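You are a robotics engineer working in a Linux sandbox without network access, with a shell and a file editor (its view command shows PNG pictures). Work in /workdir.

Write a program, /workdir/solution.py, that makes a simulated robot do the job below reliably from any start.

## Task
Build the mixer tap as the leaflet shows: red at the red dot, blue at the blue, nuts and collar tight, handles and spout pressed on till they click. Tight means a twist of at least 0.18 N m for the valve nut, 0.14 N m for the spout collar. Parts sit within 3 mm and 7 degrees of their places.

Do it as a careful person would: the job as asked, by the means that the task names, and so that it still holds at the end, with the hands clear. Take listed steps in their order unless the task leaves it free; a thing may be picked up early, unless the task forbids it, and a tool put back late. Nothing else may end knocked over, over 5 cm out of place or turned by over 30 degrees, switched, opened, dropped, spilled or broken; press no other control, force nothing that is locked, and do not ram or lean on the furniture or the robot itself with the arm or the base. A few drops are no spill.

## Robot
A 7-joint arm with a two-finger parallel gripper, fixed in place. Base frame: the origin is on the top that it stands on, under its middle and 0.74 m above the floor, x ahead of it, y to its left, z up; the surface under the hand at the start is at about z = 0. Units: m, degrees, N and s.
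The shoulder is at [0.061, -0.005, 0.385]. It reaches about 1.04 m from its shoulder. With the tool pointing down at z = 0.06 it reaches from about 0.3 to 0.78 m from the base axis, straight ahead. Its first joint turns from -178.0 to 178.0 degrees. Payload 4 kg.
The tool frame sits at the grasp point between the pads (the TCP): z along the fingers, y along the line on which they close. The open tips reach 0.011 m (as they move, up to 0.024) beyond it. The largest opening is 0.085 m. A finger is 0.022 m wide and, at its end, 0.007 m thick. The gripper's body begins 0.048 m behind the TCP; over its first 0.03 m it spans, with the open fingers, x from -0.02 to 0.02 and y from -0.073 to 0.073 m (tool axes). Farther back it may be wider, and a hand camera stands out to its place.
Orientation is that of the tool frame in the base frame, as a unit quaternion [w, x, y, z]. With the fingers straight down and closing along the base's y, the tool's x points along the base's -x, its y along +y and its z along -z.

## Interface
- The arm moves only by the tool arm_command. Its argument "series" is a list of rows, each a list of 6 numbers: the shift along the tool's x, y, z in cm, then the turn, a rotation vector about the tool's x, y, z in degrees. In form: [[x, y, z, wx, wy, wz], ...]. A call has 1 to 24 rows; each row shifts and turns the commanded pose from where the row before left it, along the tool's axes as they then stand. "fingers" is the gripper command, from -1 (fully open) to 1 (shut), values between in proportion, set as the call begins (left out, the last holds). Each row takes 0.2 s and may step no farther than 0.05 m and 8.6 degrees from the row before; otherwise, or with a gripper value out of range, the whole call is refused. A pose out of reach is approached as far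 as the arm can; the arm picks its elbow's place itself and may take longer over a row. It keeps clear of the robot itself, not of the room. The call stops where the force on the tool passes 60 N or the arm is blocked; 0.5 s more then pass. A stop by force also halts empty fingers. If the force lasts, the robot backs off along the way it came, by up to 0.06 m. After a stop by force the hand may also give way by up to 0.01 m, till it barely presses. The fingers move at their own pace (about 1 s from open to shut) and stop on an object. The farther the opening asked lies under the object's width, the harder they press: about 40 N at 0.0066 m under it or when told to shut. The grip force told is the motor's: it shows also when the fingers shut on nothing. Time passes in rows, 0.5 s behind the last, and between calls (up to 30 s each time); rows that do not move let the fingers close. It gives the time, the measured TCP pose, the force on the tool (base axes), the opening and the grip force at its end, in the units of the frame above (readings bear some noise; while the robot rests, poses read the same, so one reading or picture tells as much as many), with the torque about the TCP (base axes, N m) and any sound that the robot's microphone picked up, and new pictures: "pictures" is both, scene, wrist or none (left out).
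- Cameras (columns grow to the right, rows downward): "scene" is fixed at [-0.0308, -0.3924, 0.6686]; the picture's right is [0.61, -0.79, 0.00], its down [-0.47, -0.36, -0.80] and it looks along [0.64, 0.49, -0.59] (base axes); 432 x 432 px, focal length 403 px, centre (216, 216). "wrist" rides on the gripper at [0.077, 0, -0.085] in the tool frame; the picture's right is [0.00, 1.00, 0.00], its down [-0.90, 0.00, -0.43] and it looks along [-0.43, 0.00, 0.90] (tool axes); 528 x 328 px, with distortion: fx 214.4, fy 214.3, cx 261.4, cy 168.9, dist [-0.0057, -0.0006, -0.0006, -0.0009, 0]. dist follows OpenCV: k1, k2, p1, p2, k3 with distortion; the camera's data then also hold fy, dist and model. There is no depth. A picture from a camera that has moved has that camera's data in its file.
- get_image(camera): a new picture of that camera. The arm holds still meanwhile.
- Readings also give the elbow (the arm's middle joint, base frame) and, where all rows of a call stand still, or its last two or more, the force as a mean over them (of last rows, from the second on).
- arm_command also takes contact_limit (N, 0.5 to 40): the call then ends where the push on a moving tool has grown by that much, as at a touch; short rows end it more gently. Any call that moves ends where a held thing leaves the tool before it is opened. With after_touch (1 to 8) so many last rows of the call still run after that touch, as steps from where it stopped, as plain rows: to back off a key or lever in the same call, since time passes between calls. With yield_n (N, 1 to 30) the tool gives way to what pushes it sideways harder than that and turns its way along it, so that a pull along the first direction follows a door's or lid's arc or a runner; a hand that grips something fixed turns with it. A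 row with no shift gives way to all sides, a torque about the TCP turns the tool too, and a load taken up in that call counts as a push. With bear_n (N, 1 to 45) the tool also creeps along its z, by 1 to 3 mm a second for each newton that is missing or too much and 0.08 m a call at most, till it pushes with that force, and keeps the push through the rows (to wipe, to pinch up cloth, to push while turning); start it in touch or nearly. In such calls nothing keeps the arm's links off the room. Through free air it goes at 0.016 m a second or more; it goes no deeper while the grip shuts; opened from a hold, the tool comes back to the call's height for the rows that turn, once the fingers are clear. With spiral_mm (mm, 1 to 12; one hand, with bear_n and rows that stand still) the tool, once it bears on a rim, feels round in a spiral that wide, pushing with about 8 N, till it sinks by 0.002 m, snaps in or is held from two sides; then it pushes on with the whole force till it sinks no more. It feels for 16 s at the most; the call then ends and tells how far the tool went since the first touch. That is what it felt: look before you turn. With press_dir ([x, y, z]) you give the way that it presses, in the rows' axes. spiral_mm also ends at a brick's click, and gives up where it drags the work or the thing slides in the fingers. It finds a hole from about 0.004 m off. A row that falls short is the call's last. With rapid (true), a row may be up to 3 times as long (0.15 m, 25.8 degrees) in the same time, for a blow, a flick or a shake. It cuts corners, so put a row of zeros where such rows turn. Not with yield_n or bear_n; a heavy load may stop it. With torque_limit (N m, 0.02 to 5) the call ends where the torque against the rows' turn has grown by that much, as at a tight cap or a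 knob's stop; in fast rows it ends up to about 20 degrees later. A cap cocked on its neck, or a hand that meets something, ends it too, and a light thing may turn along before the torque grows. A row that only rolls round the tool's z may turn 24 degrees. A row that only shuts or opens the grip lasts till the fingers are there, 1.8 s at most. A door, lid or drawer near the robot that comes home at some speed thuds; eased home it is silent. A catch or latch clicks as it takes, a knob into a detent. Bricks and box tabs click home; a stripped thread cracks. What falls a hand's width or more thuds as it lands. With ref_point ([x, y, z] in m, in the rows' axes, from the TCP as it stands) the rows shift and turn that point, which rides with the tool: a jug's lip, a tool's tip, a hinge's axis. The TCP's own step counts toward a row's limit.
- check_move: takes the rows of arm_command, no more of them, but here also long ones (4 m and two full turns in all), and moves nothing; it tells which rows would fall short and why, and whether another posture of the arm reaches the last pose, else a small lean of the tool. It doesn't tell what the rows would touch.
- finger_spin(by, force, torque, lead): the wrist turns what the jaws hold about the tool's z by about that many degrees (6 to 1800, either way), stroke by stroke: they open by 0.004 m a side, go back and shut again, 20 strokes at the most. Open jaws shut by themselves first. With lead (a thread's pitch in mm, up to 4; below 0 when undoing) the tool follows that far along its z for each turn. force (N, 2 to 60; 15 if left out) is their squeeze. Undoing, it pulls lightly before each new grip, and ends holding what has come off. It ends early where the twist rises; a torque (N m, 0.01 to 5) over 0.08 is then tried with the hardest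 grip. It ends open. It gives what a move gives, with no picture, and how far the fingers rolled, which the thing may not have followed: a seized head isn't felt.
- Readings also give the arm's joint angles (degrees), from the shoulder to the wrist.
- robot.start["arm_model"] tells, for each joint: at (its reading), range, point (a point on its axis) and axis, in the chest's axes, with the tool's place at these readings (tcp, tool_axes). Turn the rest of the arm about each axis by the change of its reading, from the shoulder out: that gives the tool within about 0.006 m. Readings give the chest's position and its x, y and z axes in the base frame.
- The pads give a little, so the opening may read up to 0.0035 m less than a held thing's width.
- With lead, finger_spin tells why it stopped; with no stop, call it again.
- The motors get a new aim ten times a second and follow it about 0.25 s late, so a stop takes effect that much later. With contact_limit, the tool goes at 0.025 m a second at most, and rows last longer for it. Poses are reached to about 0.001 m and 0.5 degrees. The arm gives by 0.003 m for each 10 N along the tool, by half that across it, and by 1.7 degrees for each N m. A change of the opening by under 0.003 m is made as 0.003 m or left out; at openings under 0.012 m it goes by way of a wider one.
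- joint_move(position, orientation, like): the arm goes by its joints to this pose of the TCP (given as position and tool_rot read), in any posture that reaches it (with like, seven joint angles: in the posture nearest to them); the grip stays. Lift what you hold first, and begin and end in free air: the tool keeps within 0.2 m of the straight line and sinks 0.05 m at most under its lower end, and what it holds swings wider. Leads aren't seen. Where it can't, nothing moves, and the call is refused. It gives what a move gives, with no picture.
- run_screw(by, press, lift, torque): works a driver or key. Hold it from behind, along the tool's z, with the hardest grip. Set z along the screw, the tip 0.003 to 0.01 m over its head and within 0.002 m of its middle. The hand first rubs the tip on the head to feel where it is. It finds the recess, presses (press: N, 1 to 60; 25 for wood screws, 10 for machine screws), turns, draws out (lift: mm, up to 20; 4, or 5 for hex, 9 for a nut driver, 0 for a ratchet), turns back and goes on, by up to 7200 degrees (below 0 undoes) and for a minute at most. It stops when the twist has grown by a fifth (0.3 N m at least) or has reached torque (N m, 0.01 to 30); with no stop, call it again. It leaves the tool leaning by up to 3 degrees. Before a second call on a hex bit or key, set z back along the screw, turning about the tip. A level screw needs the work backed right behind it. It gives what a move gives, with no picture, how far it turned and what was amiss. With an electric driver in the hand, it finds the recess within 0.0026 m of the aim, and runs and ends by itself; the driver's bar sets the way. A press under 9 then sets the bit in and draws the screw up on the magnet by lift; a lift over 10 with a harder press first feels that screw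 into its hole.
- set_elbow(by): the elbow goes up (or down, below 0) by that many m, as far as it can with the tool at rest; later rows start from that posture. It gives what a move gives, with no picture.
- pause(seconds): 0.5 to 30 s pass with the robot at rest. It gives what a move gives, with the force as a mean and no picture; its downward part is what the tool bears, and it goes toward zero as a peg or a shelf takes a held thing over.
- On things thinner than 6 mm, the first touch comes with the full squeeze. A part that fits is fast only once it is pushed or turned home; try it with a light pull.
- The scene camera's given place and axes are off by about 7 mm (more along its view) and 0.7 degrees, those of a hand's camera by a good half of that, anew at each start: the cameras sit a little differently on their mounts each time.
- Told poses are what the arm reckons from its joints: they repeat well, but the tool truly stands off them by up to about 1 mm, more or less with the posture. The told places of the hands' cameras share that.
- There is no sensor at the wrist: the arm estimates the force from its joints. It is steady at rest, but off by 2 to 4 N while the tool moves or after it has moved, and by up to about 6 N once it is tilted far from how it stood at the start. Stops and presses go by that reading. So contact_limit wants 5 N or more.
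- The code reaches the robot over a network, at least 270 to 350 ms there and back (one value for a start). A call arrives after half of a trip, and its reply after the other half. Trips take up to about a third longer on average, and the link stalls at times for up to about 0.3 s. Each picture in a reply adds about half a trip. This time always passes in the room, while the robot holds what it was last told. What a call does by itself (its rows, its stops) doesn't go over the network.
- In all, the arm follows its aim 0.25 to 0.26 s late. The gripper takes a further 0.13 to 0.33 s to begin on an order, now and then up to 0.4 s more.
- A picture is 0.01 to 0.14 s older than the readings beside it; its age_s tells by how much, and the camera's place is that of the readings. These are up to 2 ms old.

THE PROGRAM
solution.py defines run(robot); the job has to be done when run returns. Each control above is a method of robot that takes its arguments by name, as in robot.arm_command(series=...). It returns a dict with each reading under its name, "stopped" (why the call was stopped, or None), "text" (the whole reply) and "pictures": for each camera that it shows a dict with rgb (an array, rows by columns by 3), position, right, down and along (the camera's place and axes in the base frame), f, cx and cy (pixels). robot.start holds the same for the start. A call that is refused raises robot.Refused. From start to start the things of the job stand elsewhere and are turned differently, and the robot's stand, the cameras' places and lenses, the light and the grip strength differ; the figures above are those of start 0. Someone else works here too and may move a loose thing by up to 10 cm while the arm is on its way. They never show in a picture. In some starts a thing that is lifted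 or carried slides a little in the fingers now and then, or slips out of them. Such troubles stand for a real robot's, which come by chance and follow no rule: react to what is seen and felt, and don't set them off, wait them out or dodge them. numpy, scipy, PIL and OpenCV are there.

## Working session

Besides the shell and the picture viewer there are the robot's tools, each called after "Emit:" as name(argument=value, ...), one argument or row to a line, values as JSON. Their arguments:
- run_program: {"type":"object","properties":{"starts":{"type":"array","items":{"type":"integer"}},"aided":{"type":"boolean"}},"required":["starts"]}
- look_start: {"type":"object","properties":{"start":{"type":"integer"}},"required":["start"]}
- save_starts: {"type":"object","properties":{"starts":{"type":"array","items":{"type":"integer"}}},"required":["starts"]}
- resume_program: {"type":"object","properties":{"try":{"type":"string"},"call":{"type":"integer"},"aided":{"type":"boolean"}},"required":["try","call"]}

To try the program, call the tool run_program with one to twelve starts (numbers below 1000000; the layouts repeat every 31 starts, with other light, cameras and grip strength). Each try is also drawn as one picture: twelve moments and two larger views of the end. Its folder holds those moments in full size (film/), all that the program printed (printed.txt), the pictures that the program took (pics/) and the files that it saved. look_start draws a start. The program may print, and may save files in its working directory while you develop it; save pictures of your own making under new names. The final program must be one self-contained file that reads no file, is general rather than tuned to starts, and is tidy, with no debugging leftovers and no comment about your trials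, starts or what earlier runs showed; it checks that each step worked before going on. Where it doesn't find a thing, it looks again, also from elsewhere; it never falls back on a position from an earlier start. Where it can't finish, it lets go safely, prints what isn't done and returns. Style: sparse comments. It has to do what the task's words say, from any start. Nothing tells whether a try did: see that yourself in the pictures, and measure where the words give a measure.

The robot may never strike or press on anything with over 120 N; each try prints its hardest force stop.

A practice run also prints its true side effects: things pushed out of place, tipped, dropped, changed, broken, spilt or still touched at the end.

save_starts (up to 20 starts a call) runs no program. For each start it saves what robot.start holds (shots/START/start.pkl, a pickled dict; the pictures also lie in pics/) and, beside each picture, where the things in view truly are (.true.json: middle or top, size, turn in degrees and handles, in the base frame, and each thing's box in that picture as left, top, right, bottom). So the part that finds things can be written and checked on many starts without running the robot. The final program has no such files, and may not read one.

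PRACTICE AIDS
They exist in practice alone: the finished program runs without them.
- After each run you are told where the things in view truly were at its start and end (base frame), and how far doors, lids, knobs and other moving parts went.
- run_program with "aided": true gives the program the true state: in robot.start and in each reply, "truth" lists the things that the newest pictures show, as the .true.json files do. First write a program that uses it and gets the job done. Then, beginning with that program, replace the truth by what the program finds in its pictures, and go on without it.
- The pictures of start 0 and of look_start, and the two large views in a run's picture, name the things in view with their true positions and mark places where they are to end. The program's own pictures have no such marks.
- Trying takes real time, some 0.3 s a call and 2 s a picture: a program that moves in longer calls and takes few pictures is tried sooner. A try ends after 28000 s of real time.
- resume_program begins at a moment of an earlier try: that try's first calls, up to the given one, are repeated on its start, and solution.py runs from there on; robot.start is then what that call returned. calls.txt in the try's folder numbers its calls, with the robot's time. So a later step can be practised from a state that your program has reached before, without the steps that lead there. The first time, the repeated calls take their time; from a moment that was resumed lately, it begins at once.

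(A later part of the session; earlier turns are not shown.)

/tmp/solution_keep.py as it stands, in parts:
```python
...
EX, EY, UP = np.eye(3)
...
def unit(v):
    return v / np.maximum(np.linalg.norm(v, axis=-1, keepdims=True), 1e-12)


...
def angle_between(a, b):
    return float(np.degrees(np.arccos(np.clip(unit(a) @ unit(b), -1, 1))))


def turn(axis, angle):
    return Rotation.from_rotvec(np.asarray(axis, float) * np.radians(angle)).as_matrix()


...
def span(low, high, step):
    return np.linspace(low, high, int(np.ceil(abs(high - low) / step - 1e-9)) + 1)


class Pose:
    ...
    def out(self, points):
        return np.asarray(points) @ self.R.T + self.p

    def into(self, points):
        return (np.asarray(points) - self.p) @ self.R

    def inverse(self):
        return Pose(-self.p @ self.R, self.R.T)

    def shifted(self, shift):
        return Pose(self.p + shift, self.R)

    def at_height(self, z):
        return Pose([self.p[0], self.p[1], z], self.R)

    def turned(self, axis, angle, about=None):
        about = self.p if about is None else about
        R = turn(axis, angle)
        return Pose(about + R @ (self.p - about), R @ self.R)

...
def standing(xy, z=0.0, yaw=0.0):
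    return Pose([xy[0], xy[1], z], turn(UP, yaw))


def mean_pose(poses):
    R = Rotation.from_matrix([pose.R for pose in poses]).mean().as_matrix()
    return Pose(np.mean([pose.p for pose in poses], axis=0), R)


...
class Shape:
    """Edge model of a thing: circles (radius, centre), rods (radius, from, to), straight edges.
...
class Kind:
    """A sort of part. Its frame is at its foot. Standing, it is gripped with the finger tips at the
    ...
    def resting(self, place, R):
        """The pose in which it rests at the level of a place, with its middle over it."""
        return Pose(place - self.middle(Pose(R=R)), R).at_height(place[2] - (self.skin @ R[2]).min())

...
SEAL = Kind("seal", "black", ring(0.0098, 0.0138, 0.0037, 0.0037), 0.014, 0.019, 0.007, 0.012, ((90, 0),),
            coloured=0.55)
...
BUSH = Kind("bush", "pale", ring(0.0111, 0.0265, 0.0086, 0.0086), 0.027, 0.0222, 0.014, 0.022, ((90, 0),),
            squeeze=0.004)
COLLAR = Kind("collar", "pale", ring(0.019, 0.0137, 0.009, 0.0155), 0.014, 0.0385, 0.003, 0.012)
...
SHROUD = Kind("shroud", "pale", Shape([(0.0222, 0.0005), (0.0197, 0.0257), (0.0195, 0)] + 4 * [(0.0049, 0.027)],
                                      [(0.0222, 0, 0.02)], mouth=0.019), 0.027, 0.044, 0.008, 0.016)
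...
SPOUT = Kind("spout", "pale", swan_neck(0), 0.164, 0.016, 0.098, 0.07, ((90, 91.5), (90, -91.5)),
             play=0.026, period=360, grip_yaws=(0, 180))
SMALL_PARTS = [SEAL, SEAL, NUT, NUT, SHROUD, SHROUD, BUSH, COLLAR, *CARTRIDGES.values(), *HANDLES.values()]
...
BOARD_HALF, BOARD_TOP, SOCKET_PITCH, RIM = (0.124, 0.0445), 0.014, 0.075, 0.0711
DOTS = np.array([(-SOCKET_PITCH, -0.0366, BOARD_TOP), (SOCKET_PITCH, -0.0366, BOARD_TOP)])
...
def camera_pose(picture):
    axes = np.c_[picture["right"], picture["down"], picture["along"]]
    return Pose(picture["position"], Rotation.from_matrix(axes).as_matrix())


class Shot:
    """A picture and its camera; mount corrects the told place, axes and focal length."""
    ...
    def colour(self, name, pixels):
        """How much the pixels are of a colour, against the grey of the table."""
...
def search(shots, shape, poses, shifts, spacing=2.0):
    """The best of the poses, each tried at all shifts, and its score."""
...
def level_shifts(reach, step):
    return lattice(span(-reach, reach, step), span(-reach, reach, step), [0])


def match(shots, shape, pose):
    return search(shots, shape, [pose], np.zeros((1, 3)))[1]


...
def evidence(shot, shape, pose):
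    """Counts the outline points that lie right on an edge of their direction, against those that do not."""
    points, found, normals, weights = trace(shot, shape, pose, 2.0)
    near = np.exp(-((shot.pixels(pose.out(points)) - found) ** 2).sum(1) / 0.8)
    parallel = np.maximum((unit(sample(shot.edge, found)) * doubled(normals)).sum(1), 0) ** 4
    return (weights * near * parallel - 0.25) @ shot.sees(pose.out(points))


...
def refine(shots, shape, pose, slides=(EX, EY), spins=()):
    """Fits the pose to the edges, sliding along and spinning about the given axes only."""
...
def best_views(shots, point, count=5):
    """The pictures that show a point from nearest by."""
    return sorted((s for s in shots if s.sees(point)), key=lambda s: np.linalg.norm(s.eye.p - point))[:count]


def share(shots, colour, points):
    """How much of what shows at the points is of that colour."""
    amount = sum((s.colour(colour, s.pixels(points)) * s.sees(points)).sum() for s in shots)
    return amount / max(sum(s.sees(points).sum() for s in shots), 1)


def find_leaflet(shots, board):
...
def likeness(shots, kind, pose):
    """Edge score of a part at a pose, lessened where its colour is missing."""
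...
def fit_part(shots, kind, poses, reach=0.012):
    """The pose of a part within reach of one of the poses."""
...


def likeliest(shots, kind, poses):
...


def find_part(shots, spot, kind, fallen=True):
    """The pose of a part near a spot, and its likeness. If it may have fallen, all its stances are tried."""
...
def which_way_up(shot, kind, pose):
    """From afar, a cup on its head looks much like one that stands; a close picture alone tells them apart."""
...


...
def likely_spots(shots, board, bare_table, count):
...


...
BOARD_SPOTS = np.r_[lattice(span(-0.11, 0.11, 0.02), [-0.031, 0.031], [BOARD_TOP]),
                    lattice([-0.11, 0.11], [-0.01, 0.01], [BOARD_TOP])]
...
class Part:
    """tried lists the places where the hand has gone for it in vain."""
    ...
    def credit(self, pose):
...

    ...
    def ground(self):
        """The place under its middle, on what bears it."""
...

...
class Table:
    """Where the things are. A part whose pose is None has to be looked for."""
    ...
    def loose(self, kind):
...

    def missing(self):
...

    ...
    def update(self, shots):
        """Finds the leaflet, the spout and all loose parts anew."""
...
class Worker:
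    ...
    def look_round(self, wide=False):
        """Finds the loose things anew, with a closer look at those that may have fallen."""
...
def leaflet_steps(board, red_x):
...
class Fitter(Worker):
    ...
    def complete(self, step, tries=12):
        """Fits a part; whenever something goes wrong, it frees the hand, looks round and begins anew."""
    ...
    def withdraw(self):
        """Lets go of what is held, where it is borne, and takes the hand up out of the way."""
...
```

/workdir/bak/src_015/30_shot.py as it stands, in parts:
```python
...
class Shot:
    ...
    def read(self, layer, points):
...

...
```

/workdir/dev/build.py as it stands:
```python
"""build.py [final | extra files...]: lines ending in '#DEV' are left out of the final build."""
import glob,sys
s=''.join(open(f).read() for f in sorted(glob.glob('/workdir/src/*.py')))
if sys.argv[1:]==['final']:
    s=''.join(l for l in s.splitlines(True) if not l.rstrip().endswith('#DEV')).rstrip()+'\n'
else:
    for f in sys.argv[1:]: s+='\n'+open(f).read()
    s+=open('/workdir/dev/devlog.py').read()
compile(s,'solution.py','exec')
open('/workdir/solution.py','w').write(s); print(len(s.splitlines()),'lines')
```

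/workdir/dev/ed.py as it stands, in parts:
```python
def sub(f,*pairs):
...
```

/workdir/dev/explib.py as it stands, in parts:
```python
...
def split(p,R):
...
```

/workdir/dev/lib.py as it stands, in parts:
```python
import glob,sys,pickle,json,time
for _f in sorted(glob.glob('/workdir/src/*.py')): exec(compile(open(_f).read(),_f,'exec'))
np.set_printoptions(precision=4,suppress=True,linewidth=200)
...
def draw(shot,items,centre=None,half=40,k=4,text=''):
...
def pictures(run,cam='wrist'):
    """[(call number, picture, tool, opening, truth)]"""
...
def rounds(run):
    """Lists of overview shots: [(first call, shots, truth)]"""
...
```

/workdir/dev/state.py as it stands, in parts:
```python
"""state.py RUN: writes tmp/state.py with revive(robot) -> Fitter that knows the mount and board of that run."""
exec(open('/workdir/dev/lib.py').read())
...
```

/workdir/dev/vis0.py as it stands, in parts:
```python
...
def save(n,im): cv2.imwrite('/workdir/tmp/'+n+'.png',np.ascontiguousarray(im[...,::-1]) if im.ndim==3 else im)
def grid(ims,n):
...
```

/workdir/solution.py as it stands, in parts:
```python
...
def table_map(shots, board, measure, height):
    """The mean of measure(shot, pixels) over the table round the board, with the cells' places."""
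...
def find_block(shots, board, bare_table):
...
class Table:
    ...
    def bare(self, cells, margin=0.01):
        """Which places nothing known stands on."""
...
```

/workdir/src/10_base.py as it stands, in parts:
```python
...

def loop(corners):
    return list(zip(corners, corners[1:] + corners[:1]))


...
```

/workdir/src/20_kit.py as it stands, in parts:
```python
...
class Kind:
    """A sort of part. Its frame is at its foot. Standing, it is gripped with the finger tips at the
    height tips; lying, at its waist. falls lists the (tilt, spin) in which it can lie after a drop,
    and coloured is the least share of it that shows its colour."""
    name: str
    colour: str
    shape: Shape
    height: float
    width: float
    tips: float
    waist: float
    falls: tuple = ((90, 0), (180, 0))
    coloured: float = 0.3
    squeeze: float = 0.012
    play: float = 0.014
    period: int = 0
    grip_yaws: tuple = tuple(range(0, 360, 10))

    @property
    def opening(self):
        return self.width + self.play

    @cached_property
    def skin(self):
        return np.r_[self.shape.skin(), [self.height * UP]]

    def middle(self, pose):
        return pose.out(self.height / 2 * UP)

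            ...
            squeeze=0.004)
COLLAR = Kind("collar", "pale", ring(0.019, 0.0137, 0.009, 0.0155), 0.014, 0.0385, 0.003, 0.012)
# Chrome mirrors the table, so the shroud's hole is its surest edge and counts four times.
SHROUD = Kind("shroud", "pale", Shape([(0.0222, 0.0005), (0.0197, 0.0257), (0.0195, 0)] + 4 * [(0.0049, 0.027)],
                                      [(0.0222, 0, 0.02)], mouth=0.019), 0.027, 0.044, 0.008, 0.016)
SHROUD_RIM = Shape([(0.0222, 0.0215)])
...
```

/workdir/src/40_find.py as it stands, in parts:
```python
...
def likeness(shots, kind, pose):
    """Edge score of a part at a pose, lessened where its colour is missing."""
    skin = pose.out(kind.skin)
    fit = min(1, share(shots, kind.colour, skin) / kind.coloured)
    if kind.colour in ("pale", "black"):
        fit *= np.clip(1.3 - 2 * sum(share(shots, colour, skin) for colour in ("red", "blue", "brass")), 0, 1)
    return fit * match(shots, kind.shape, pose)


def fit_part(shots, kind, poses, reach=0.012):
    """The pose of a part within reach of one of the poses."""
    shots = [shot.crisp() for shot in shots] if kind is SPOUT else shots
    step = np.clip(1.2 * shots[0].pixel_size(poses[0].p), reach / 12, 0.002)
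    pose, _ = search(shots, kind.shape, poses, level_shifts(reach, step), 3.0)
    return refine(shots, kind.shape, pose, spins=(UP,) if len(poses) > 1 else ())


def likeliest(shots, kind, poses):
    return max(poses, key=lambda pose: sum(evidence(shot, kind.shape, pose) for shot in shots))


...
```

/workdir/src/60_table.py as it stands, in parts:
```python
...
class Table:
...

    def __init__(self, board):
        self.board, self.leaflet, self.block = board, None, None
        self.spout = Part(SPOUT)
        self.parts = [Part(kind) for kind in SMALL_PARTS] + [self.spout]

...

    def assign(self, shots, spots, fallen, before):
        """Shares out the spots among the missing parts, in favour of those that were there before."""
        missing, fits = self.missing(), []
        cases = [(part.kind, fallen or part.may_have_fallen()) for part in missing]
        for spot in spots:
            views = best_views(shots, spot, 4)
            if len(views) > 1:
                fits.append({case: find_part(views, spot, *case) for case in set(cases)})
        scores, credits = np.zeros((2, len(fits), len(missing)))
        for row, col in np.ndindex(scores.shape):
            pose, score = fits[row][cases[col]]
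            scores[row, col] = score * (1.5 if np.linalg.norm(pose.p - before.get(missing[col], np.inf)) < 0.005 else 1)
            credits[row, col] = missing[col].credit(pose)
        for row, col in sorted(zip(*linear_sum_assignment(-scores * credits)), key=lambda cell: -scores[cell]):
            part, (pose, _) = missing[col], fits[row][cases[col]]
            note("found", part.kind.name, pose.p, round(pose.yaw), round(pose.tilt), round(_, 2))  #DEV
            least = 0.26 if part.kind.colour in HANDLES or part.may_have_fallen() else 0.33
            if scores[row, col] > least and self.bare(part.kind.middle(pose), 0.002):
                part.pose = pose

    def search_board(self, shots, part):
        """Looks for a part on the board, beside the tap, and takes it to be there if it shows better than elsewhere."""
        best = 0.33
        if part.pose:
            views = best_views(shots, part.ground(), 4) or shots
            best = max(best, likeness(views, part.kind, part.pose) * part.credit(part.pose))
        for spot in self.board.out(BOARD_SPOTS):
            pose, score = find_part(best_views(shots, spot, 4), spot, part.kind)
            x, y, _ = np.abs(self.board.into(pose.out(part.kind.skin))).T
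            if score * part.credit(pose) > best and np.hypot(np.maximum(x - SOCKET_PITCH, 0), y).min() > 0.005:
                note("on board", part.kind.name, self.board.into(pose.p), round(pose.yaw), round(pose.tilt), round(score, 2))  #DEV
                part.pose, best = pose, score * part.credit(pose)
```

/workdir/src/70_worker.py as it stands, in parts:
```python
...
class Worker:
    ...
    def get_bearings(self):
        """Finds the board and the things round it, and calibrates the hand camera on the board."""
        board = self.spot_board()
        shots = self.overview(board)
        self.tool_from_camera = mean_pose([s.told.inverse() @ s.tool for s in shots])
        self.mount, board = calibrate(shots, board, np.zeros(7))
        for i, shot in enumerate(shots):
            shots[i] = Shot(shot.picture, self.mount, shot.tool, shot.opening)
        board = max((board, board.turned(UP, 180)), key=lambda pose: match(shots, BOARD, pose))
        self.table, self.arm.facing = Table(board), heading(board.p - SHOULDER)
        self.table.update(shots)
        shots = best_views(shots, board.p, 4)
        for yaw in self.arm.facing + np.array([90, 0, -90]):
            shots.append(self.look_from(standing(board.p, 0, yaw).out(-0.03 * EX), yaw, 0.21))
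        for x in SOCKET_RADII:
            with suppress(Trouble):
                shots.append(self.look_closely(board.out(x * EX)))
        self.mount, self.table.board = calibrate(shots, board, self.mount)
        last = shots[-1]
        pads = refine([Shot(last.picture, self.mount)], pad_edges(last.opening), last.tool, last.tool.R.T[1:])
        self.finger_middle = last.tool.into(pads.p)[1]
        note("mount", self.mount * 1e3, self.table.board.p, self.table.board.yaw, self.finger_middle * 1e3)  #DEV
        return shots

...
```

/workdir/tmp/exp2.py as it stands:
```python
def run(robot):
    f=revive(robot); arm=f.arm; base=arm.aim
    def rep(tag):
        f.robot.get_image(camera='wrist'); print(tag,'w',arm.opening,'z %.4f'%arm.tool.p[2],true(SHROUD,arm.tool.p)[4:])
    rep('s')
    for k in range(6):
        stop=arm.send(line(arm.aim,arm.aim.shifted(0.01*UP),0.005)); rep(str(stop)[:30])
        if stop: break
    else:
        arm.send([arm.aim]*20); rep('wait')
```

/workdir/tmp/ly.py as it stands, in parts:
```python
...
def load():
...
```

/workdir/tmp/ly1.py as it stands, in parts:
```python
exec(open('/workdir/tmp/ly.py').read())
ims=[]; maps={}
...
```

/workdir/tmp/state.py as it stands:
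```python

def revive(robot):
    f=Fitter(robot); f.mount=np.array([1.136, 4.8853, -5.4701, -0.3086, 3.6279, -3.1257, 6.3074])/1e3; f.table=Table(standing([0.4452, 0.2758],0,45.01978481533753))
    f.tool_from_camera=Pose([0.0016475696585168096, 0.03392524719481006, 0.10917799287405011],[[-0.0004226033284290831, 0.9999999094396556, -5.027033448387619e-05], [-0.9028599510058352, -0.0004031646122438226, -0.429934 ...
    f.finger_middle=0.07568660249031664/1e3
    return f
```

View /workdir/tmp/a.png

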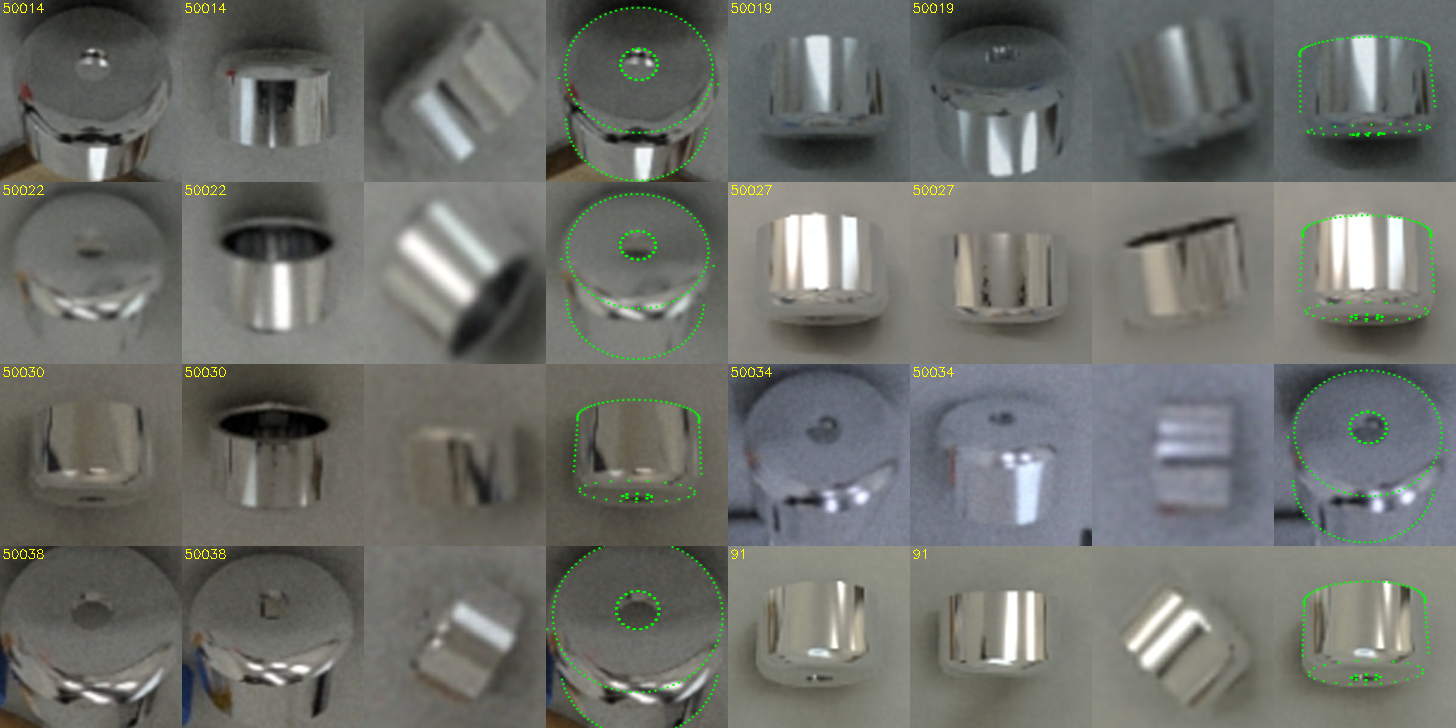

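```bash
cd /workdir && grep -n "kind\.shape\|\.shape\.rods" src/*.py | cut -c1-170; cat > tmp/e.py <<'EOF'
exec(open('/workdir/dev/ed.py').read())
sub('10_base','''def loop(corners):''','''class Streaks:
    """Edge model of a chrome cup on its side. Its outline melts into the table that it mirrors; what shows
    best are streaks along its wall, where that mirrors the room. up is given in the cup's own frame."""

    def __init__(self, cup, wall, up):
        self.rings = Shape(cup.circles[:4], cup.rods, bare=True, mouth=cup.mouth)
        self.radius, self.wall, self.up = cup.rods[0][0], wall, up

    def outline(self, eye, step):
        a = span(0, 2 * np.pi, step / self.radius)
        normals = np.c_[np.cos(a), np.sin(a), 0 * a]
        sights = unit(eye - self.radius * normals)
        facing = (normals * sights).sum(1)
        normals = normals[(facing > 0) & ((2 * facing[:, None] * normals - sights) @ self.up > 0)]
        groups = [self.rings.outline(eye, RINGS * step)]
        groups += [(self.radius * normals + z * UP, np.cross(UP, normals)) for z in (0, self.wall)]
        groups += [(self.radius * normals + t * self.wall * UP, 0 * normals + UP) for t in ROWS]
        return map(np.vstack, zip(*groups))


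RINGS, ROWS = 1, (0.35, 0.65)


def loop(corners):''')
sub('20_kit','''    and coloured is the least share of it that shows its colour."""''','''    coloured is the least share of it that shows its colour, and chrome the height of a mirroring wall."""''',
'''    period: int = 0
''','''    chrome: float = 0.0
    period: int = 0
''',
'''    def middle(self, pose):''','''    def edges(self, pose):
        return Streaks(self.shape, self.chrome, pose.R[2]) if self.chrome and abs(pose.tilt - 90) < 20 else self.shape

    def middle(self, pose):''',
'''0.014, 0.0385, 0.003, 0.012)''','''0.014, 0.0385, 0.003, 0.012, chrome=0.0137)''',
'''0.027, 0.044, 0.008, 0.016)''','''0.027, 0.044, 0.008, 0.016, chrome=0.0215)''')
sub('40_find','''    return fit * match(shots, kind.shape, pose)''','''    return fit * match(shots, kind.edges(pose), pose)''',
'''    pose, _ = search(shots, kind.shape, poses, level_shifts(reach, step), 3.0)
    return refine(shots, kind.shape, pose,''','''    pose, _ = search(shots, kind.edges(poses[0]), poses, level_shifts(reach, step), 3.0)
    return refine(shots, kind.edges(pose), pose,''',
'''sum(evidence(shot, kind.shape, pose) for''','''sum(evidence(shot, kind.edges(pose), pose) for''')
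EOF
python tmp/e.py
cat > tmp/ly2.py <<'EOF'
exec(open('/workdir/tmp/ly.py').read())
import collections
new=Kind.edges; old=lambda s,p:s.shape
V={'old':(old,1,()),'r1 2rows':(new,1,(.35,.65)),'r2 2rows':(new,2,(.35,.65)),'r2 1row':(new,2,(.5,))}
if sys.argv[1:]: V={'cur':(new,globals().get('RINGS'),globals().get('ROWS'))}
R=collections.defaultdict(list)
def err(kind,p,t):
    d=(kind.middle(p)-kind.middle(t))@t.R*1e3
    return d[2],d[1],angle_between(p.R[:,2],t.R[:,2])
for run,board,first,over,its,others in load():
    for i,(kind,true,views) in enumerate(its):
        for name,(Kind.edges,RINGS,ROWS) in V.items():
            rng=np.random.default_rng(int(run)+i)
            spot=kind.middle(true)*(1,1,0)+np.r_[rng.normal(0,0.003,2),0]; far=best_views(over,spot,4)
            p,s=find_part(far,spot,kind); g=Part(kind,p).ground(); vs=views[:1]+far
            q=which_way_up(vs[0],kind,likeliest(vs,kind,[p,find_part(vs,g,kind)[0]]))
            row=[s,*err(kind,p,true),*err(kind,q,true)]
            for v in views[1:]:
                st=true.shifted(np.r_[rng.normal(0,0.001,2),0])
                r=fit_part([v],kind,[st.turned(UP,a,kind.middle(st)) for a in span(-20,20,10)],0.012)
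                row+=[likeness([v],kind,r),*err(kind,r,true)]
            R[kind.name,name].append(row)
for k,a in R.items():
    a=np.abs(np.array(a)); s=np.vstack([a[:,7:11],a[:,11:15]]); P=lambda x:np.round(np.percentile(x,[0,50,100]),2)
    bad=lambda e:int(((e[:,0]>4)|(e[:,1]>4)|(e[:,2]>12)).sum())
    print(k,len(a),'far score',P(a[:,0]),'bad far',bad(a[:,1:4]),'bad close',bad(a[:,4:7]),'| sight',P(s[:,0]),'<0.3:',int((s[:,0]<0.3).sum()),'bad',bad(s[:,1:]),'err90',np.round(np.percentile(s[:,1:],90,axis=0),1))
pickle.dump(dict(R),open('/tmp/ly2.pkl','wb'))
EOF
time python tmp/ly2.py
```

```text
src/25_hand.py:48:            self.rods += [(r, in_hand.out(a), in_hand.out(b)) for r, a, b in kind.shape.rods]
src/40_find.py:134:    return fit * match(shots, kind.shape, pose)
src/40_find.py:141:    pose, _ = search(shots, kind.shape, poses, level_shifts(reach, step), 3.0)
src/40_find.py:142:    return refine(shots, kind.shape, pose, spins=(UP,) if len(poses) > 1 else ())
src/40_find.py:146:    return max(poses, key=lambda pose: sum(evidence(shot, kind.shape, pose) for shot in shots))
src/40_find.py:164:    return upturned if evidence(shot, kind.shape, upturned) + 3 > evidence(shot, kind.shape, upright) else pose
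src/70_worker.py:45:    ends = [(a, b) for _, a, b in SPOUT.shape.rods] if part.kind is SPOUT else [(0 * UP, part.kind.height * UP)]
src/70_worker.py:291:        shots, shape, ahead = [self.look()], self.held.kind.shape, self.arm.tool.R[:, 0]
src/80_job.py:46:    shape = {SPOUT: NECK, SHROUD: SHROUD_RIM}.get(step.kind, step.kind.shape)
('shroud', 'old') 15 far score [0.24 0.35 0.42] bad far 9 bad close 6 | sight [0.25 0.38 0.62] <0.3: 6 bad 8 err90 [1.8 7.7 3.9]
('shroud', 'r1 2rows') 15 far score [0.21 0.37 0.45] bad far 0 bad close 0 | sight [0.24 0.38 0.54] <0.3: 8 bad 0 err90 [1.  1.9 2.6]
('shroud', 'r2 2rows') 15 far score [0.25 0.38 0.45] bad far 1 bad close 0 | sight [0.22 0.39 0.52] <0.3: 7 bad 1 err90 [1.1 1.9 2.5]
('shroud', 'r2 1row') 15 far score [0.2  0.34 0.42] bad far 0 bad close 0 | sight [0.22 0.37 0.52] <0.3: 10 bad 2 err90 [1.1 2.7 3.8]
('collar', 'old') 8 far score [0.12 0.34 0.41] bad far 1 bad close 1 | sight [0.21 0.37 0.5 ] <0.3: 6 bad 2 err90 [3.6 2.5 3.5]
('collar', 'r1 2rows') 8 far score [0.27 0.41 0.47] bad far 1 bad close 0 | sight [0.2  0.37 0.48] <0.3: 2 bad 1 err90 [3.7 1.3 4.3]
('collar', 'r2 2rows') 8 far score [0.28 0.41 0.47] bad far 2 bad close 2 | sight [0.17 0.38 0.47] <0.3: 3 bad 2 err90 [4.2 2.4 4.7]
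('collar', 'r2 1row') 8 far score [0.26 0.4  0.49] bad far 2 bad close 2 | sight [0.21 0.38 0.5 ] <0.3: 2 bad 1 err90 [3.5 1.8 5.1]
real	1m58.965s
user	1m58.167s
sys	0m0.458s
```

```bash
cd /workdir && cat >> tmp/ly.py <<'EOF'
import os
def final_run(run,pkl):
    """Shots of a try of the final build, by call number."""
    mount,board,first,over,items,others=pickle.load(open(f'/workdir/runs/{pkl}/lying.pkl','rb'))
    tfc=mean_pose([camera_pose(p).inverse()@Pose(*t) for p,t,w in over]); run='/workdir/runs/'+run
    gi=[int(l.split()[0]) for l in open(run+'/calls.txt') if 'get_image' in l]
    fs=sorted(glob.glob(run+'/pics/*.png'),key=lambda f:int(os.path.basename(f).split('_')[0]))[2:]
    def shot(c,w=0.085):
        f=fs[gi.index(c)]; j=json.load(open(f[:-3]+'json')); p=dict(over[0][0],rgb=cv2.imread(f)[...,::-1].copy(),**{k:j[k] for k in ('position','right','down','along')})
        return Shot(p,mount,camera_pose(p)@tfc,w)
    return Pose(*board),shot,lambda c:[shot(g) for g in gi[gi.index(c):gi.index(c)+12]]
EOF
cat > tmp/ly3.py <<'EOF'
exec(open('/workdir/tmp/ly.py').read())
board,shot,rnd=final_run('061_start50038','062_start50038')
first=rnd(5)
for c in (490,520,741):
    over=rnd(c); spot=np.array([0.645,0.0,0])
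    t=Table(board); t.block=standing((0.456,0.331),0,28); t.leaflet=find_leaflet(over,board)[0]
    for s in likely_spots(over,board,t.bare,7):
        p,sc=find_part(best_views(over,s,4),s,SHROUD); print(c,'table',SHROUD.middle(p)[:2],round(p.tilt),'%.2f first %.2f'%(sc,likeness(best_views(first,s,4),SHROUD,p)))
    if c==490:
      for s in board.out(BOARD_SPOTS):
        p,sc=find_part(best_views(over,s,4),s,SHROUD); x,y,_=np.abs(board.into(p.out(SHROUD.skin))).T
        print(c,'board',board.into(SHROUD.middle(p))[:2],round(p.tilt),'%.2f first %.2f'%(sc,likeness(best_views(first,s,4),SHROUD,p)),'line %.3f'%np.hypot(np.maximum(x-SOCKET_PITCH,0),y).min(),'axis %.3f'%min(np.hypot(x-k,y).min() for k in (0,SOCKET_PITCH)))
EOF
time python tmp/ly3.py
```

```text
Traceback (most recent call last):
  File "/workdir/tmp/ly3.py", line 3, in <module>
    first=rnd(5)
  File "<string>", line 23, in <lambda>
ValueError: 5 is not in list

real	0m0.447s
user	0m0.559s
sys	0m0.059s
```

```bash
cd /workdir && grep get_image runs/061_start50038/calls.txt | awk '$1<50{printf "%s ", $1}'; echo; sed -i 's/rnd(5)/rnd(int(sys.argv[1]))/' tmp/ly3.py; C=$(grep get_image runs/061_start50038/calls.txt | awk '{a[NR]=$1} END{for(i=2;i<20;i++) if(a[i]-a[i-1]==1) k=i; print a[k+1]}'); echo $C; time python tmp/ly3.py $C
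```

```text
1 2 4 6 8 10 12 14 16 18 20 22 24 26 28 30 32 35 38 41 44 47 
4
490 table [0.6209 0.2774] 0 0.11 first 0.11
490 table [0.2871 0.3463] 0 0.08 first 0.08
490 table [0.6941 0.0802] 90 0.30 first 0.00
490 table [ 0.0927 -0.2125] 90 0.14 first 0.14
490 table [0.6519 0.5648] 90 0.09 first 0.09
490 table [0.6058 0.1688] 0 0.05 first 0.04
490 table [0.3199 0.1764] 90 0.15 first 0.15
490 board [-0.1105 -0.0223] 0 0.08 first 0.07 line 0.020 axis 0.020
490 board [-0.0982  0.034 ] 90 0.12 first 0.10 line 0.027 axis 0.027
490 board [-0.0757 -0.0168] 90 0.14 first -0.08 line 0.003 axis 0.003
490 board [-0.0799  0.0342] 90 0.14 first 0.14 line 0.021 axis 0.021
490 board [-0.0652 -0.0295] 90 0.16 first 0.14 line 0.016 axis 0.018
490 board [-0.0534  0.0349] 90 0.15 first 0.15 line 0.021 axis 0.021
490 board [-0.0653 -0.0295] 90 0.16 first 0.15 line 0.016 axis 0.018
490 board [-0.0413  0.0224] 90 0.20 first 0.20 line 0.009 axis 0.020
490 board [-0.0328 -0.0207] 90 0.13 first 0.13 line 0.003 axis 0.014
490 board [-0.0383  0.0348] 90 0.18 first 0.18 line 0.021 axis 0.026
490 board [ 0.0016 -0.0301] 90 0.13 first 0.13 line 0.014 axis 0.016
490 board [0.0059 0.0312] 90 0.15 first 0.11 line 0.017 axis 0.018
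490 board [ 0.0282 -0.0218] 90 0.15 first 0.15 line 0.004 axis 0.014
490 board [0.0264 0.0337] 90 0.22 first 0.21 line 0.020 axis 0.027
490 board [ 0.0364 -0.0153] 90 0.19 first 0.20 line 0.002 axis 0.017
490 board [0.0347 0.0338] 90 0.23 first 0.23 line 0.020 axis 0.030
490 board [ 0.0364 -0.0154] 90 0.19 first 0.20 line 0.002 axis 0.017
490 board [0.0675 0.0338] 90 0.21 first 0.14 line 0.020 axis 0.020
490 board [ 0.0744 -0.037 ] 180 0.19 first 0.22 line 0.015 axis 0.015
490 board [0.0818 0.0335] 90 0.16 first 0.13 line 0.021 axis 0.021
490 board [ 0.0744 -0.037 ] 180 0.19 first 0.22 line 0.015 axis 0.015
490 board [0.0868 0.034 ] 90 0.14 first 0.15 line 0.024 axis 0.024
490 board [ 0.1117 -0.0281] 90 0.08 first 0.05 line 0.020 axis 0.020
490 board [0.0931 0.0339] 90 0.13 first 0.11 line 0.027 axis 0.027
490 board [-0.1018 -0.0055] 0 0.09 first 0.01 line 0.005 axis 0.005
490 board [-0.0926  0.0028] 90 0.10 first 0.01 line 0.001 axis 0.001
490 board [ 0.0937 -0.0017] 90 0.04 first 0.10 line 0.002 axis 0.002
490 board [ 0.0997 -0.0013] 90 0.08 first 0.10 line 0.003 axis 0.003
520 table [0.6216 0.278 ] 0 0.11 first 0.11
520 table [0.2865 0.346 ] 0 0.08 first 0.08
520 table [0.6938 0.0832] 90 0.31 first -0.00
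520 table [ 0.0924 -0.2132] 90 0.13 first 0.14
520 table [0.6518 0.5641] 90 0.09 first 0.09
520 table [0.5804 0.187 ] 90 0.15 first 0.16
520 table [0.606  0.1743] 90 0.11 first 0.08
741 table [0.6213 0.2779] 0 0.11 first 0.11
741 table [0.2868 0.346 ] 0 0.09 first 0.08
741 table [0.4847 0.0636] 90 0.22 first 0.00
741 table [ 0.093  -0.2133] 90 0.13 first 0.14
741 table [0.6553 0.564 ] 90 0.12 first 0.11
741 table [0.6104 0.1783] 0 0.06 first 0.04
741 table [0.5803 0.1872] 90 0.15 first 0.16
real	0m32.596s
user	0m32.193s
sys	0m0.266s
```

```bash
cd /workdir && cat > tmp/e.py <<'EOF'
exec(open('/workdir/dev/ed.py').read())
sub('10_base','RINGS * step','step','for t in ROWS]','for t in (0.35, 0.65)]','''RINGS, ROWS = 1, (0.35, 0.65)


''','')
sub('40_find','''    return fit * match(shots, kind.edges(pose), pose)''','''    edges = kind.edges(pose)
    return fit * match(shots, edges, pose) * (1.3 if isinstance(edges, Streaks) else 1)''',
'''lessened where its colour is missing."""''','''lessened where its colour is missing; streaks never show in full."""''')
sub('60_table','''        self.board, self.leaflet, self.block = board, None, None
''','''        self.board, self.first_shots, self.leaflet, self.block = board, first_shots, None, None
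''','def __init__(self, board):','def __init__(self, board, first_shots):',
'''    def assign(self, shots, spots, fallen, before):
        """Shares out the spots among the missing parts, in favour of those that were there before."""
''','''    def is_new(self, kind, pose, score):
        """Whether a match is on something that the first pictures did not show there."""
        return likeness(best_views(self.first_shots, pose.p, 4) or self.first_shots, kind, pose) < score / 2

    def assign(self, shots, spots, fallen, before):
        """Shares out the spots among the missing parts, in favour of their old places and of what is new."""
''',
'''            scores[row, col] = score * (1.5 if np.linalg.norm(pose.p - before.get(missing[col], np.inf)) < 0.005 else 1)
''','''            stayed = np.linalg.norm(pose.p - before.get(missing[col], np.inf)) < 0.005
            scores[row, col] = score * (1.5 if stayed or self.is_new(missing[col].kind, pose, score) else 1)
''',
'''            if score * part.credit(pose) > best and np.hypot(np.maximum(x - SOCKET_PITCH, 0), y).min() > 0.005:
''','''            beside_tap = np.hypot(np.maximum(x - SOCKET_PITCH, 0), y).min() > 0.005
            if score * part.credit(pose) > best and beside_tap and self.is_new(part.kind, pose, score):
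''')
sub('70_worker','Table(board), heading','Table(board, shots), heading')
EOF
python tmp/e.py; cat dev/fallen.py; ls runs/*/log.pkl | wc -l
```

```text
exec(open('/workdir/dev/lib.py').read())
KINDS={k.name:k for k in SMALL_PARTS}
def kind_of(name):
    for k in SMALL_PARTS:
        if all(w in name for w in k.name.split()): return k
def dataset(run):
    mount,board=bearings('/workdir/runs/'+run)
    L=open('/workdir/runs/'+run+'/notes.txt').read(); n0=int(re.search(r'SAY round\n\s*#(\d+)',L)[1])
    P=[x for x in pictures('/workdir/runs/'+run) if x[0]>=n0]
    things=[]
    for x in P:
        for t in x[4] or []:
            if kind_of(t['name']) and not any(u['name']==t['name'] and np.hypot(*(np.array(u['centre'])-t['centre'])[:2])<0.008 for u in things): things.append(t)
    S=[Shot(p,mount,t,w) for n,p,t,w,_ in P]
    return board,S[:12],S[12:24],S[24:],things
RUNS=['022_start%d'%n for n in (16,19,24,25)]
LAB={0:('blue handle',180),1:('red handle',180),2:('red cartridge',0),3:('nut',180),4:('shroud',0),5:('nut',0),6:('shroud',180),7:('seal',90),8:('collar',180),9:('seal',90),10:('blue cartridge',90),14:('shroud',0),15:('blue handle',61),16:('red handle',180),17:('nut',180),18:('nut',0),19:('seal',0),20:('collar',180),21:('shroud',0),22:('red cartridge',90),23:('bush',90),24:('blue cartridge',90),30:('blue handle',0),31:('nut',180),32:('nut',0),33:('collar',180),34:('seal',90),35:('red handle',0),36:('bush',90),37:('red cartridge',90),42:('red handle',0),43:('nut',180),45:('shroud',180),46:('shroud',180),47:('collar',0),48:('seal',90),49:('blue cartridge',90),50:('red cartridge',90)}
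def labelled():
    spots=pickle.load(open('/workdir/tmp/spots.pkl','rb')); last=None
    for i,(k,t) in LAB.items():
        run,c=spots[i]
        if run!=last: D=dataset(run); last=run
        yield i,KINDS[k],t,c,D
def note(*a): pass
145
```

```bash
cd /workdir && cat > tmp/reg.py <<'EOF'
import sys
src=open('/workdir/dev/lib.py').read()
OLD=sys.argv[1]=='old'
if OLD: src=src.replace('/workdir/src/','/workdir/bak/src_058/')
exec(src)
def note(*a): pass
cv2.setNumThreads(1)
def kind_of(name):
    for k in SMALL_PARTS:
        if all(w in name for w in k.name.split()): return k
runs=[r.split('/')[-2] for r in sorted(glob.glob('/workdir/runs/0[3-5]*/log.pkl')) if int(r.split('/')[-2][:3])>=36]
runs=runs[int(sys.argv[2])::2] if sys.argv[2].isdigit() else sys.argv[2:]
for run in runs:
    try: L=open('/workdir/runs/'+run+'/notes.txt').read().splitlines()
    except Exception: continue
    if not any(l.startswith('TROUBLE') for l in L) or not any(l.startswith('mount') for l in L): continue
    mount,board,out=rounds(run)
    if len(out)<2: continue
    S=lambda r:[Shot(p,mount,t,w) for n,p,t,w,tr in r]
    first=S(out[0]); n=0; done={}; k=-1
    for l in L:
        if l.startswith('STEP'): k+=1
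        m=re.match(r'\s*#(\d+)',l)
        if m: done[int(m[1])]=k
    left,right=(share(first,"red",d)-share(first,"blue",d) for d in board.out(DOTS)); steps=leaflet_steps(board,-SOCKET_PITCH if left>right else SOCKET_PITCH)
    for r in out[1:4]:
        things=[t for x in r for t in x[4] or [] if kind_of(t['name'])]
        if not things: continue
        k=done[r[0][0]]; T=Table(board) if OLD else Table(board,first)
        for s in steps[:k]:
            p=[p for p in T.parts if p.kind is s.kind and not p.fitted][0]; p.fitted,p.pose=True,s.place.at_height(s.home)
        [p for p in T.parts if p.kind is steps[k].kind and not p.fitted][0].touched=True
        T.update(S(r)); bad=[]
        for p in T.parts:
            if p.fitted or p.kind is SPOUT: continue
            c=[t for t in things if kind_of(t['name']) is p.kind]
            if not p.pose: bad.append(p.kind.name+' missing'); continue
            t=min(c,key=lambda t:np.hypot(*(t['centre']-p.ground())[:2]),default=None)
            d=t and np.hypot(*(t['centre']-p.ground())[:2])
            if not t or d>0.008 or abs(t['tilt']-p.pose.tilt)>25 and not (p.kind in (SEAL,BUSH) and t['tilt']>170): bad.append('%s at %s tilt %d, true %s'%(p.kind.name,p.ground(),p.pose.tilt,t and (t['centre'],t['tilt'])))
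        print(run,r[0][0],steps[k].kind.name,'BAD' if bad else 'ok',*bad,flush=True)
EOF
export OMP_NUM_THREADS=1 OPENBLAS_NUM_THREADS=1; (python tmp/reg.py new 0 > tmp/reg0.txt 2>&1 & python tmp/reg.py new 1 > tmp/reg1.txt 2>&1; wait); cat tmp/reg[01].txt | grep -c " ok"; cat tmp/reg[01].txt | grep -v " ok" | cut -c1-260
```

```text
45
049_start91 43 seal BAD seal missing nut missing nut missing shroud missing bush missing collar missing red cartridge missing blue cartridge missing
049_start91 75 seal BAD seal missing nut missing nut missing shroud missing bush missing collar missing red cartridge missing blue cartridge missing
049_start91 104 seal BAD seal at [ 0.0645 -0.111  -0.    ] tilt 89, true None nut missing nut missing shroud missing bush missing collar missing red cartridge missing blue cartridge missing
```

```bash
cd /workdir && grep -c "^on board" runs/*/notes.txt | grep -v ":0" | tr '\n' ' '; echo; for r in $(grep -l "^on board" runs/*/notes.txt | cut -d/ -f2); do grep -h "^$r " tmp/reg[01].txt | cut -c1-40 | tr '\n' ';'; done; echo
cat > tmp/ly4.py <<'EOF'
exec(open('/workdir/tmp/ly.py').read())
def note(*a): pass
for run,board,first,over,its,others in load():
    T=Table(board,first())
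    for p in T.parts: p.touched=p.kind in (SHROUD,COLLAR)
    T.update(over); out=[]
    for kind,true,views in its:
        c=T.loose(kind); p=min(c,key=lambda p:np.linalg.norm(p.pose.p-true.p),default=None)
        out.append(p and '%.0fmm/%.0f'%(1e3*np.linalg.norm(kind.middle(p.pose)-kind.middle(true)),angle_between(p.pose.R[:,2],true.R[:,2])))
    print(run,out,len(T.missing()))
mount,board,first,over,items,others=pickle.load(open('runs/062_start50038/lying.pkl','rb'))
EOF
python tmp/ly4.py; python dev/state.py 062_start50038 >/dev/null; sed -n 484,490p runs/061_start50038/calls.txt
python - <<'EOF'
exec(open('/workdir/tmp/ly.py').read())
import base64
board,shot,rnd=final_run('061_start50038','062_start50038')
F=[({k:(np.asarray(v).tolist() if k!='rgb' else base64.b64encode(cv2.imencode('.jpg',v,[1,95])[1]).decode()) for k,v in s.picture.items()},s.tool.p.tolist(),s.tool.R.tolist()) for s in rnd(4)]
s=open('tmp/state.py').read().replace('0,%s))'%re.search(r',0,([-\d.e]+)\)\)',open('tmp/state.py').read())[1],'0,%s),None)'%board.yaw)
s+='FIRST=%r\n'%F+'''
def run(robot):
    import base64
    f=revive(robot); T=f.table
    T.first_shots=[Shot(dict(p,rgb=cv2.imdecode(np.frombuffer(base64.b64decode(p['rgb']),np.uint8),1)),f.mount,Pose(a,b),0.085) for p,a,b in FIRST]
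    steps=leaflet_steps(T.board,-SOCKET_PITCH)
    for s in steps[:9]:
        p=[p for p in T.parts if p.kind is s.kind and not p.fitted][0]; p.fitted,p.pose=True,s.place.at_height(s.home)
    [p for p in T.parts if p.kind is SHROUD and not p.fitted][0].touched=True
    f.look_round()
    for s in steps[9:]:
        note('STEP',s.kind.name); f.complete(s)
    f.withdraw(); print('done')
'''
open('tmp/exp2.py','w').write(s)
EOF
python dev/build.py tmp/exp2.py
```

```text
runs/024_start17/notes.txt:57 runs/024_start22/notes.txt:30 runs/024_start27/notes.txt:1 runs/049_start91/notes.txt:1 runs/054_start113/notes.txt:3 
049_start91 43 seal BAD seal missing nut;049_start91 75 seal BAD seal missing nut;049_start91 104 seal BAD seal at [ 0.064;054_start113 54 seal ok;
50014 ['2mm/5', '3mm/0', '1mm/1'] 0
50019 ['1mm/1', '1mm/1', '1mm/0'] 0
50022 ['0mm/0', '0mm/1'] 0
50027 ['2mm/1', '1mm/1', '1mm/0'] 0
50030 ['1mm/1', '1mm/1', '0mm/2'] 0
50034 ['2mm/1', '99mm/89', '3mm/179'] 0
50038 ['0mm/0', '1mm/0', '1mm/0'] 0
91 ['2mm/1', '3mm/2', '2mm/0'] 0
484 888.8 s arm_command
485 889.2 s check_move
486 893.2 s arm_command
487 895.0 s arm_command
488 896.7 s arm_command
489 902.9 s arm_command
490 903.2 s get_image
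1927 lines
```

Emit:
resume_program(
  try="061_start50038",
  call=489,
  aided=true,
)

```text
start 50038: the program ran to its end; ended at 1337 s after 204 calls; force stops 0; side effects: none; picture: runs/063_start50038/film.png
truly, at the start (base frame, m): seat seal middle [0.14, 0.235, 0.007], turned -34.0 degrees; red cartridge middle [0.624, 0.02, 0.027], turned -159.0 degrees; valve shroud middle [0.415, -0.037, 0.014], turned -100.0 degrees; seat seal middle [0.566, 0.09, 0.007], turned -154.0 degrees; blue cartridge middle [0.42, 0.101, 0.027], turned -175.0 degrees; valve shroud middle [0.746, 0.245, 0.014], turned 61.0 degrees; spout bush middle [0.289, 0.238, 0.014], turned 176.0 degrees; valve nut middle [0.214, 0.211, 0.007], turned 154.0 degrees; red tap handle middle [0.288, 0.344, 0.014], turned -14.0 degrees; valve nut middle [0.865, 0.259, 0.007], turned -19.0 degrees; blue tap handle middle [0.62, 0.28, 0.014], turned -92.0 degrees; spout collar middle [0.364, 0.281, 0.007], turned 28.0 degrees; swan spout middle [0.415, 0.308, 0.089], turned -62.0 degrees
truly, at the end (base frame, m): valve shroud middle [0.386, 0.18, 0.074], turned -61.0 degrees; valve shroud middle [0.536, 0.18, 0.074], turned 74.0 degrees; red tap handle middle [0.385, 0.181, 0.104], turned -90.0 degrees; blue tap handle middle [0.535, 0.18, 0.104], turned -90.0 degrees; spout collar middle [0.46, 0.18, 0.071], turned 67.0 degrees; swan spout middle [0.46, 0.134, 0.129], turned 0.0 degrees; spout block middle [0.456, 0.332, 0.024], turned 28.0 degrees; leaflet middle [0.423, 0.512, 0.133], turned -1.0 degrees
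Trying the shroud again: the shroud is not where it was.
Trying the shroud again: the shroud is not where it was.
done
```

```bash
cd /workdir && cp bak/final_058.py solution.py; grep -v "^  #" runs/063_start50038/notes.txt | grep -v "^leaflet\|^block\|^spout\|handle" | sed -n 1,34p | cut -c1-200; grep -B1 "^sight shroud" runs/063_start50038/notes.txt | grep "#" | tr '\n' ' '
cat > tmp/ly5.py <<'EOF'
exec(open('/workdir/tmp/ly.py').read())
for run,board,first,over,its,others in load():
    T=Table(board,first()); T.leaflet=find_leaflet(over,board)[0]; T.block=find_block(over,board,T.bare)[0]
    values,cells=table_map(over,board,roundness,0.012); values=ndimage.gaussian_filter(np.exp(values)*T.bare(cells),2)
    spots=np.array(likely_spots(over,board,T.bare,40)); o=[]
    for kind,true,views in its:
        d=np.linalg.norm((spots-kind.middle(true))[:,:2],axis=1); s=spots[d.argmin()]
        p,sc=find_part(best_views(over,s,4),s,kind)
        o.append('rank %d off %.0f val %.0f score %.2f ang %.0f |'%(d.argmin(),d.min()*1e3,values[np.linalg.norm((cells-kind.middle(true))[...,:2],axis=2)<0.015].max(),sc,angle_between(p.R[:,2],true.R[:,2])))
    print(run,*o)
EOF
python tmp/ly5.py
```

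```text
found shroud [0.6804 0.0807 0.022 ] 11 90 0.4
plan cost 1.2 gap 14.0 [ 0.6391  7.4896  0.12    2.5104  0.     -0.    ] [0.   0.   0.06]
SAY close 90 aw 103.0 tilt 90 z [-0.007, 0.052]
STEP shroud
plan cost 9.6 gap 14.0 [  0.6193   7.4561   0.0333   3.5186   3.3755 -54.8963] [0.   0.   0.06]
sight shroud [0.7021 0.0846 0.022 ] [-0.6047 -1.3369  0.    ] -169 0.24 TRUE [0.689, 0.083] yaw 103.0 tilt 90 z [-0.007, 0.052]
TROUBLE the shroud is not where it was
found shroud [0.7028 0.0848 0.022 ] -170 90 0.39
plan cost 1.2 gap 14.0 [ 0.6349  7.4614  0.12    2.5386  0.     -0.    ] [0.   0.   0.06]
SAY close 90 aw 103.0 tilt 90 z [-0.007, 0.052]
plan cost 9.6 gap 14.0 [  0.6194   7.4326   0.0333   3.3791   3.2418 -54.9044] [0.   0.   0.06]
sight shroud [0.7021 0.0845 0.022 ] [-0.8526 -1.1462  0.    ] -168 0.22 TRUE [0.689, 0.083] yaw 103.0 tilt 90 z [-0.007, 0.052]
TROUBLE the shroud is not where it was
found shroud [0.7026 0.0852 0.022 ] -169 90 0.4
plan cost 1.2 gap 14.0 [ 0.6347  7.4787  0.12    2.5213  0.     -0.    ] [0.   0.   0.06]
SAY close 90 aw 103.0 tilt 90 z [-0.007, 0.052]
plan cost 9.6 gap 14.0 [  0.6192   7.5213   0.0333   2.7408   2.6299 -54.9371] [0.   0.   0.06]
sight shroud [0.7021 0.0843 0.022 ] [-0.5459 -1.9223  0.    ] -169 0.23 TRUE [0.689, 0.083] yaw 103.0 tilt 90 z [-0.007, 0.052]
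in hand [ 7.6396  0.0448 30.4833] 0.0441
plan cost 1.2 gap 14.0 [ 0.4956  6.8781  0.0323 -6.8781  4.1996 34.8154] [0.   0.   0.06]
plan cost 1.2 gap 14.0 [ 0.4848  6.9519  0.0299  3.6493  0.     -0.    ] [0.   0.   0.06]
sight shroud [0.541  0.0585 0.    ] [-0.2074 -0.1968  0.    ] -179 0.54 TRUE [0.541, 0.059] yaw 64.0 tilt 0 z [0.0, 0.027]
in hand [-0.0075 -0.0142 29.6295] 0.0435
plan cost 1.3 gap 12.3 [ 0.5084 20.659   0.0896 -0.5401 -0.2633 -0.2332] [0.   0.   0.06]
hold [ 0.1675 -0.0484 -0.    ] 0.65 best 0.65 at 0 0.0435 [0.5355 0.1797 0.1162] TRUE [0.536, 0.18] yaw 73.0 tilt 0 z [0.116, 0.143]
lowered 0.2 [-0.3231 -0.2058] aimed [0. 0.] True
check shroud dz -0.4 0.51/0.0 TRUE [0.536, 0.18] yaw 74.0 tilt 0 z [0.06, 0.087]
plan cost 1.5 gap 13.9 [ 0.4134 56.3462  0.0307 64.9801  0.     -0.    ] [0.   0.   0.06]
in hand [ 0.7751 -0.047  30.8099] 0.0352
plan cost 1.2 gap 14.0 [ 0.3714 28.8395  0.1218 15.8998 -0.424   0.0791] [0.   0.   0.06]
hold [-1.5813 -0.217  -0.    ] 0.71 best 0.71 at 0 0.0348 [0.3863 0.1792 0.116 ] TRUE [0.385, 0.179] yaw -90.0 tilt 1 z [0.116, 0.145]
lowered 0.1 [ 0.0037 -0.3588] aimed [0. 0.] True
click at 32
plan cost 1.2 gap 14.0 [ 0.6261 26.5635  0.0307 16.8462  0.     -0.    ] [0.   0.   0.06]
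  #30 get_i camera=wrist     #62 get_i camera=wrist     #96 get_i camera=wrist     #109 get_i camera=wrist   50014 rank 10 off 4 val 32 score 0.45 ang 5 | rank 11 off 8 val 28 score 0.47 ang 0 | rank 9 off 6 val 33 score 0.55 ang 1 |
50019 rank 11 off 2 val 29 score 0.42 ang 1 | rank 10 off 5 val 30 score 0.52 ang 1 | rank 4 off 5 val 38 score 0.51 ang 0 |
50022 rank 7 off 10 val 38 score 0.53 ang 0 | rank 8 off 4 val 37 score 0.53 ang 1 |
50027 rank 11 off 11 val 36 score 0.40 ang 1 | rank 9 off 5 val 45 score 0.54 ang 1 | rank 5 off 4 val 47 score 0.61 ang 0 |
50030 rank 11 off 6 val 30 score 0.41 ang 1 | rank 10 off 5 val 31 score 0.47 ang 1 | rank 8 off 1 val 33 score 0.59 ang 2 |
50034 rank 10 off 7 val 25 score 0.33 ang 1 | rank 11 off 14 val 24 score 0.27 ang 0 | rank 9 off 3 val 28 score 0.33 ang 179 |
50038 rank 9 off 10 val 30 score 0.49 ang 0 | rank 10 off 4 val 29 score 0.51 ang 0 | rank 11 off 0 val 22 score 0.41 ang 0 |
91 rank 11 off 5 val 37 score 0.50 ang 1 | rank 10 off 13 val 39 score 0.55 ang 2 | rank 9 off 6 val 40 score 0.59 ang 0 |
```

```bash
cd /workdir && python - <<'EOF'
exec(open('/workdir/tmp/ly.py').read())
mount=pickle.load(open('runs/062_start50038/lying.pkl','rb'))[0]
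P={n:Shot(p,mount,t,w) for n,p,t,w,tr in pictures('runs/063_start50038') if n in (27,30)}
true=SHROUD.resting(np.array([0.689,0.083,0]),turn(UP,-167)@turn(EY,90)); ims=[]
for n,s in P.items():
    r=fit_part([s],SHROUD,[true.turned(UP,a,SHROUD.middle(true)) for a in span(-20,20,10)],0.012)
    ims+=[draw(s,[],SHROUD.middle(r),45,3.5,str(n)),draw(s,[(SHROUD.edges(r),r)],SHROUD.middle(r),45,3.5,'%.2f grain %.1f'%(likeness([s],SHROUD,r),s.grain))]
    for d in ((0.06,0,0),(0,0.07,0),(0,-0.07,0),(0.05,-0.07,0)):
        e=true.shifted(d); r=fit_part([s],SHROUD,[e.turned(UP,a,SHROUD.middle(e)) for a in span(-20,20,10)],0.012); print(n,'empty %.2f'%likeness([s],SHROUD,r))
save('a',grid(ims,4))
EOF
```

```text
27 empty 0.01
27 empty 0.02
27 empty 0.02
27 empty 0.03
30 empty 0.02
30 empty 0.03
30 empty 0.10
30 empty 0.03
```

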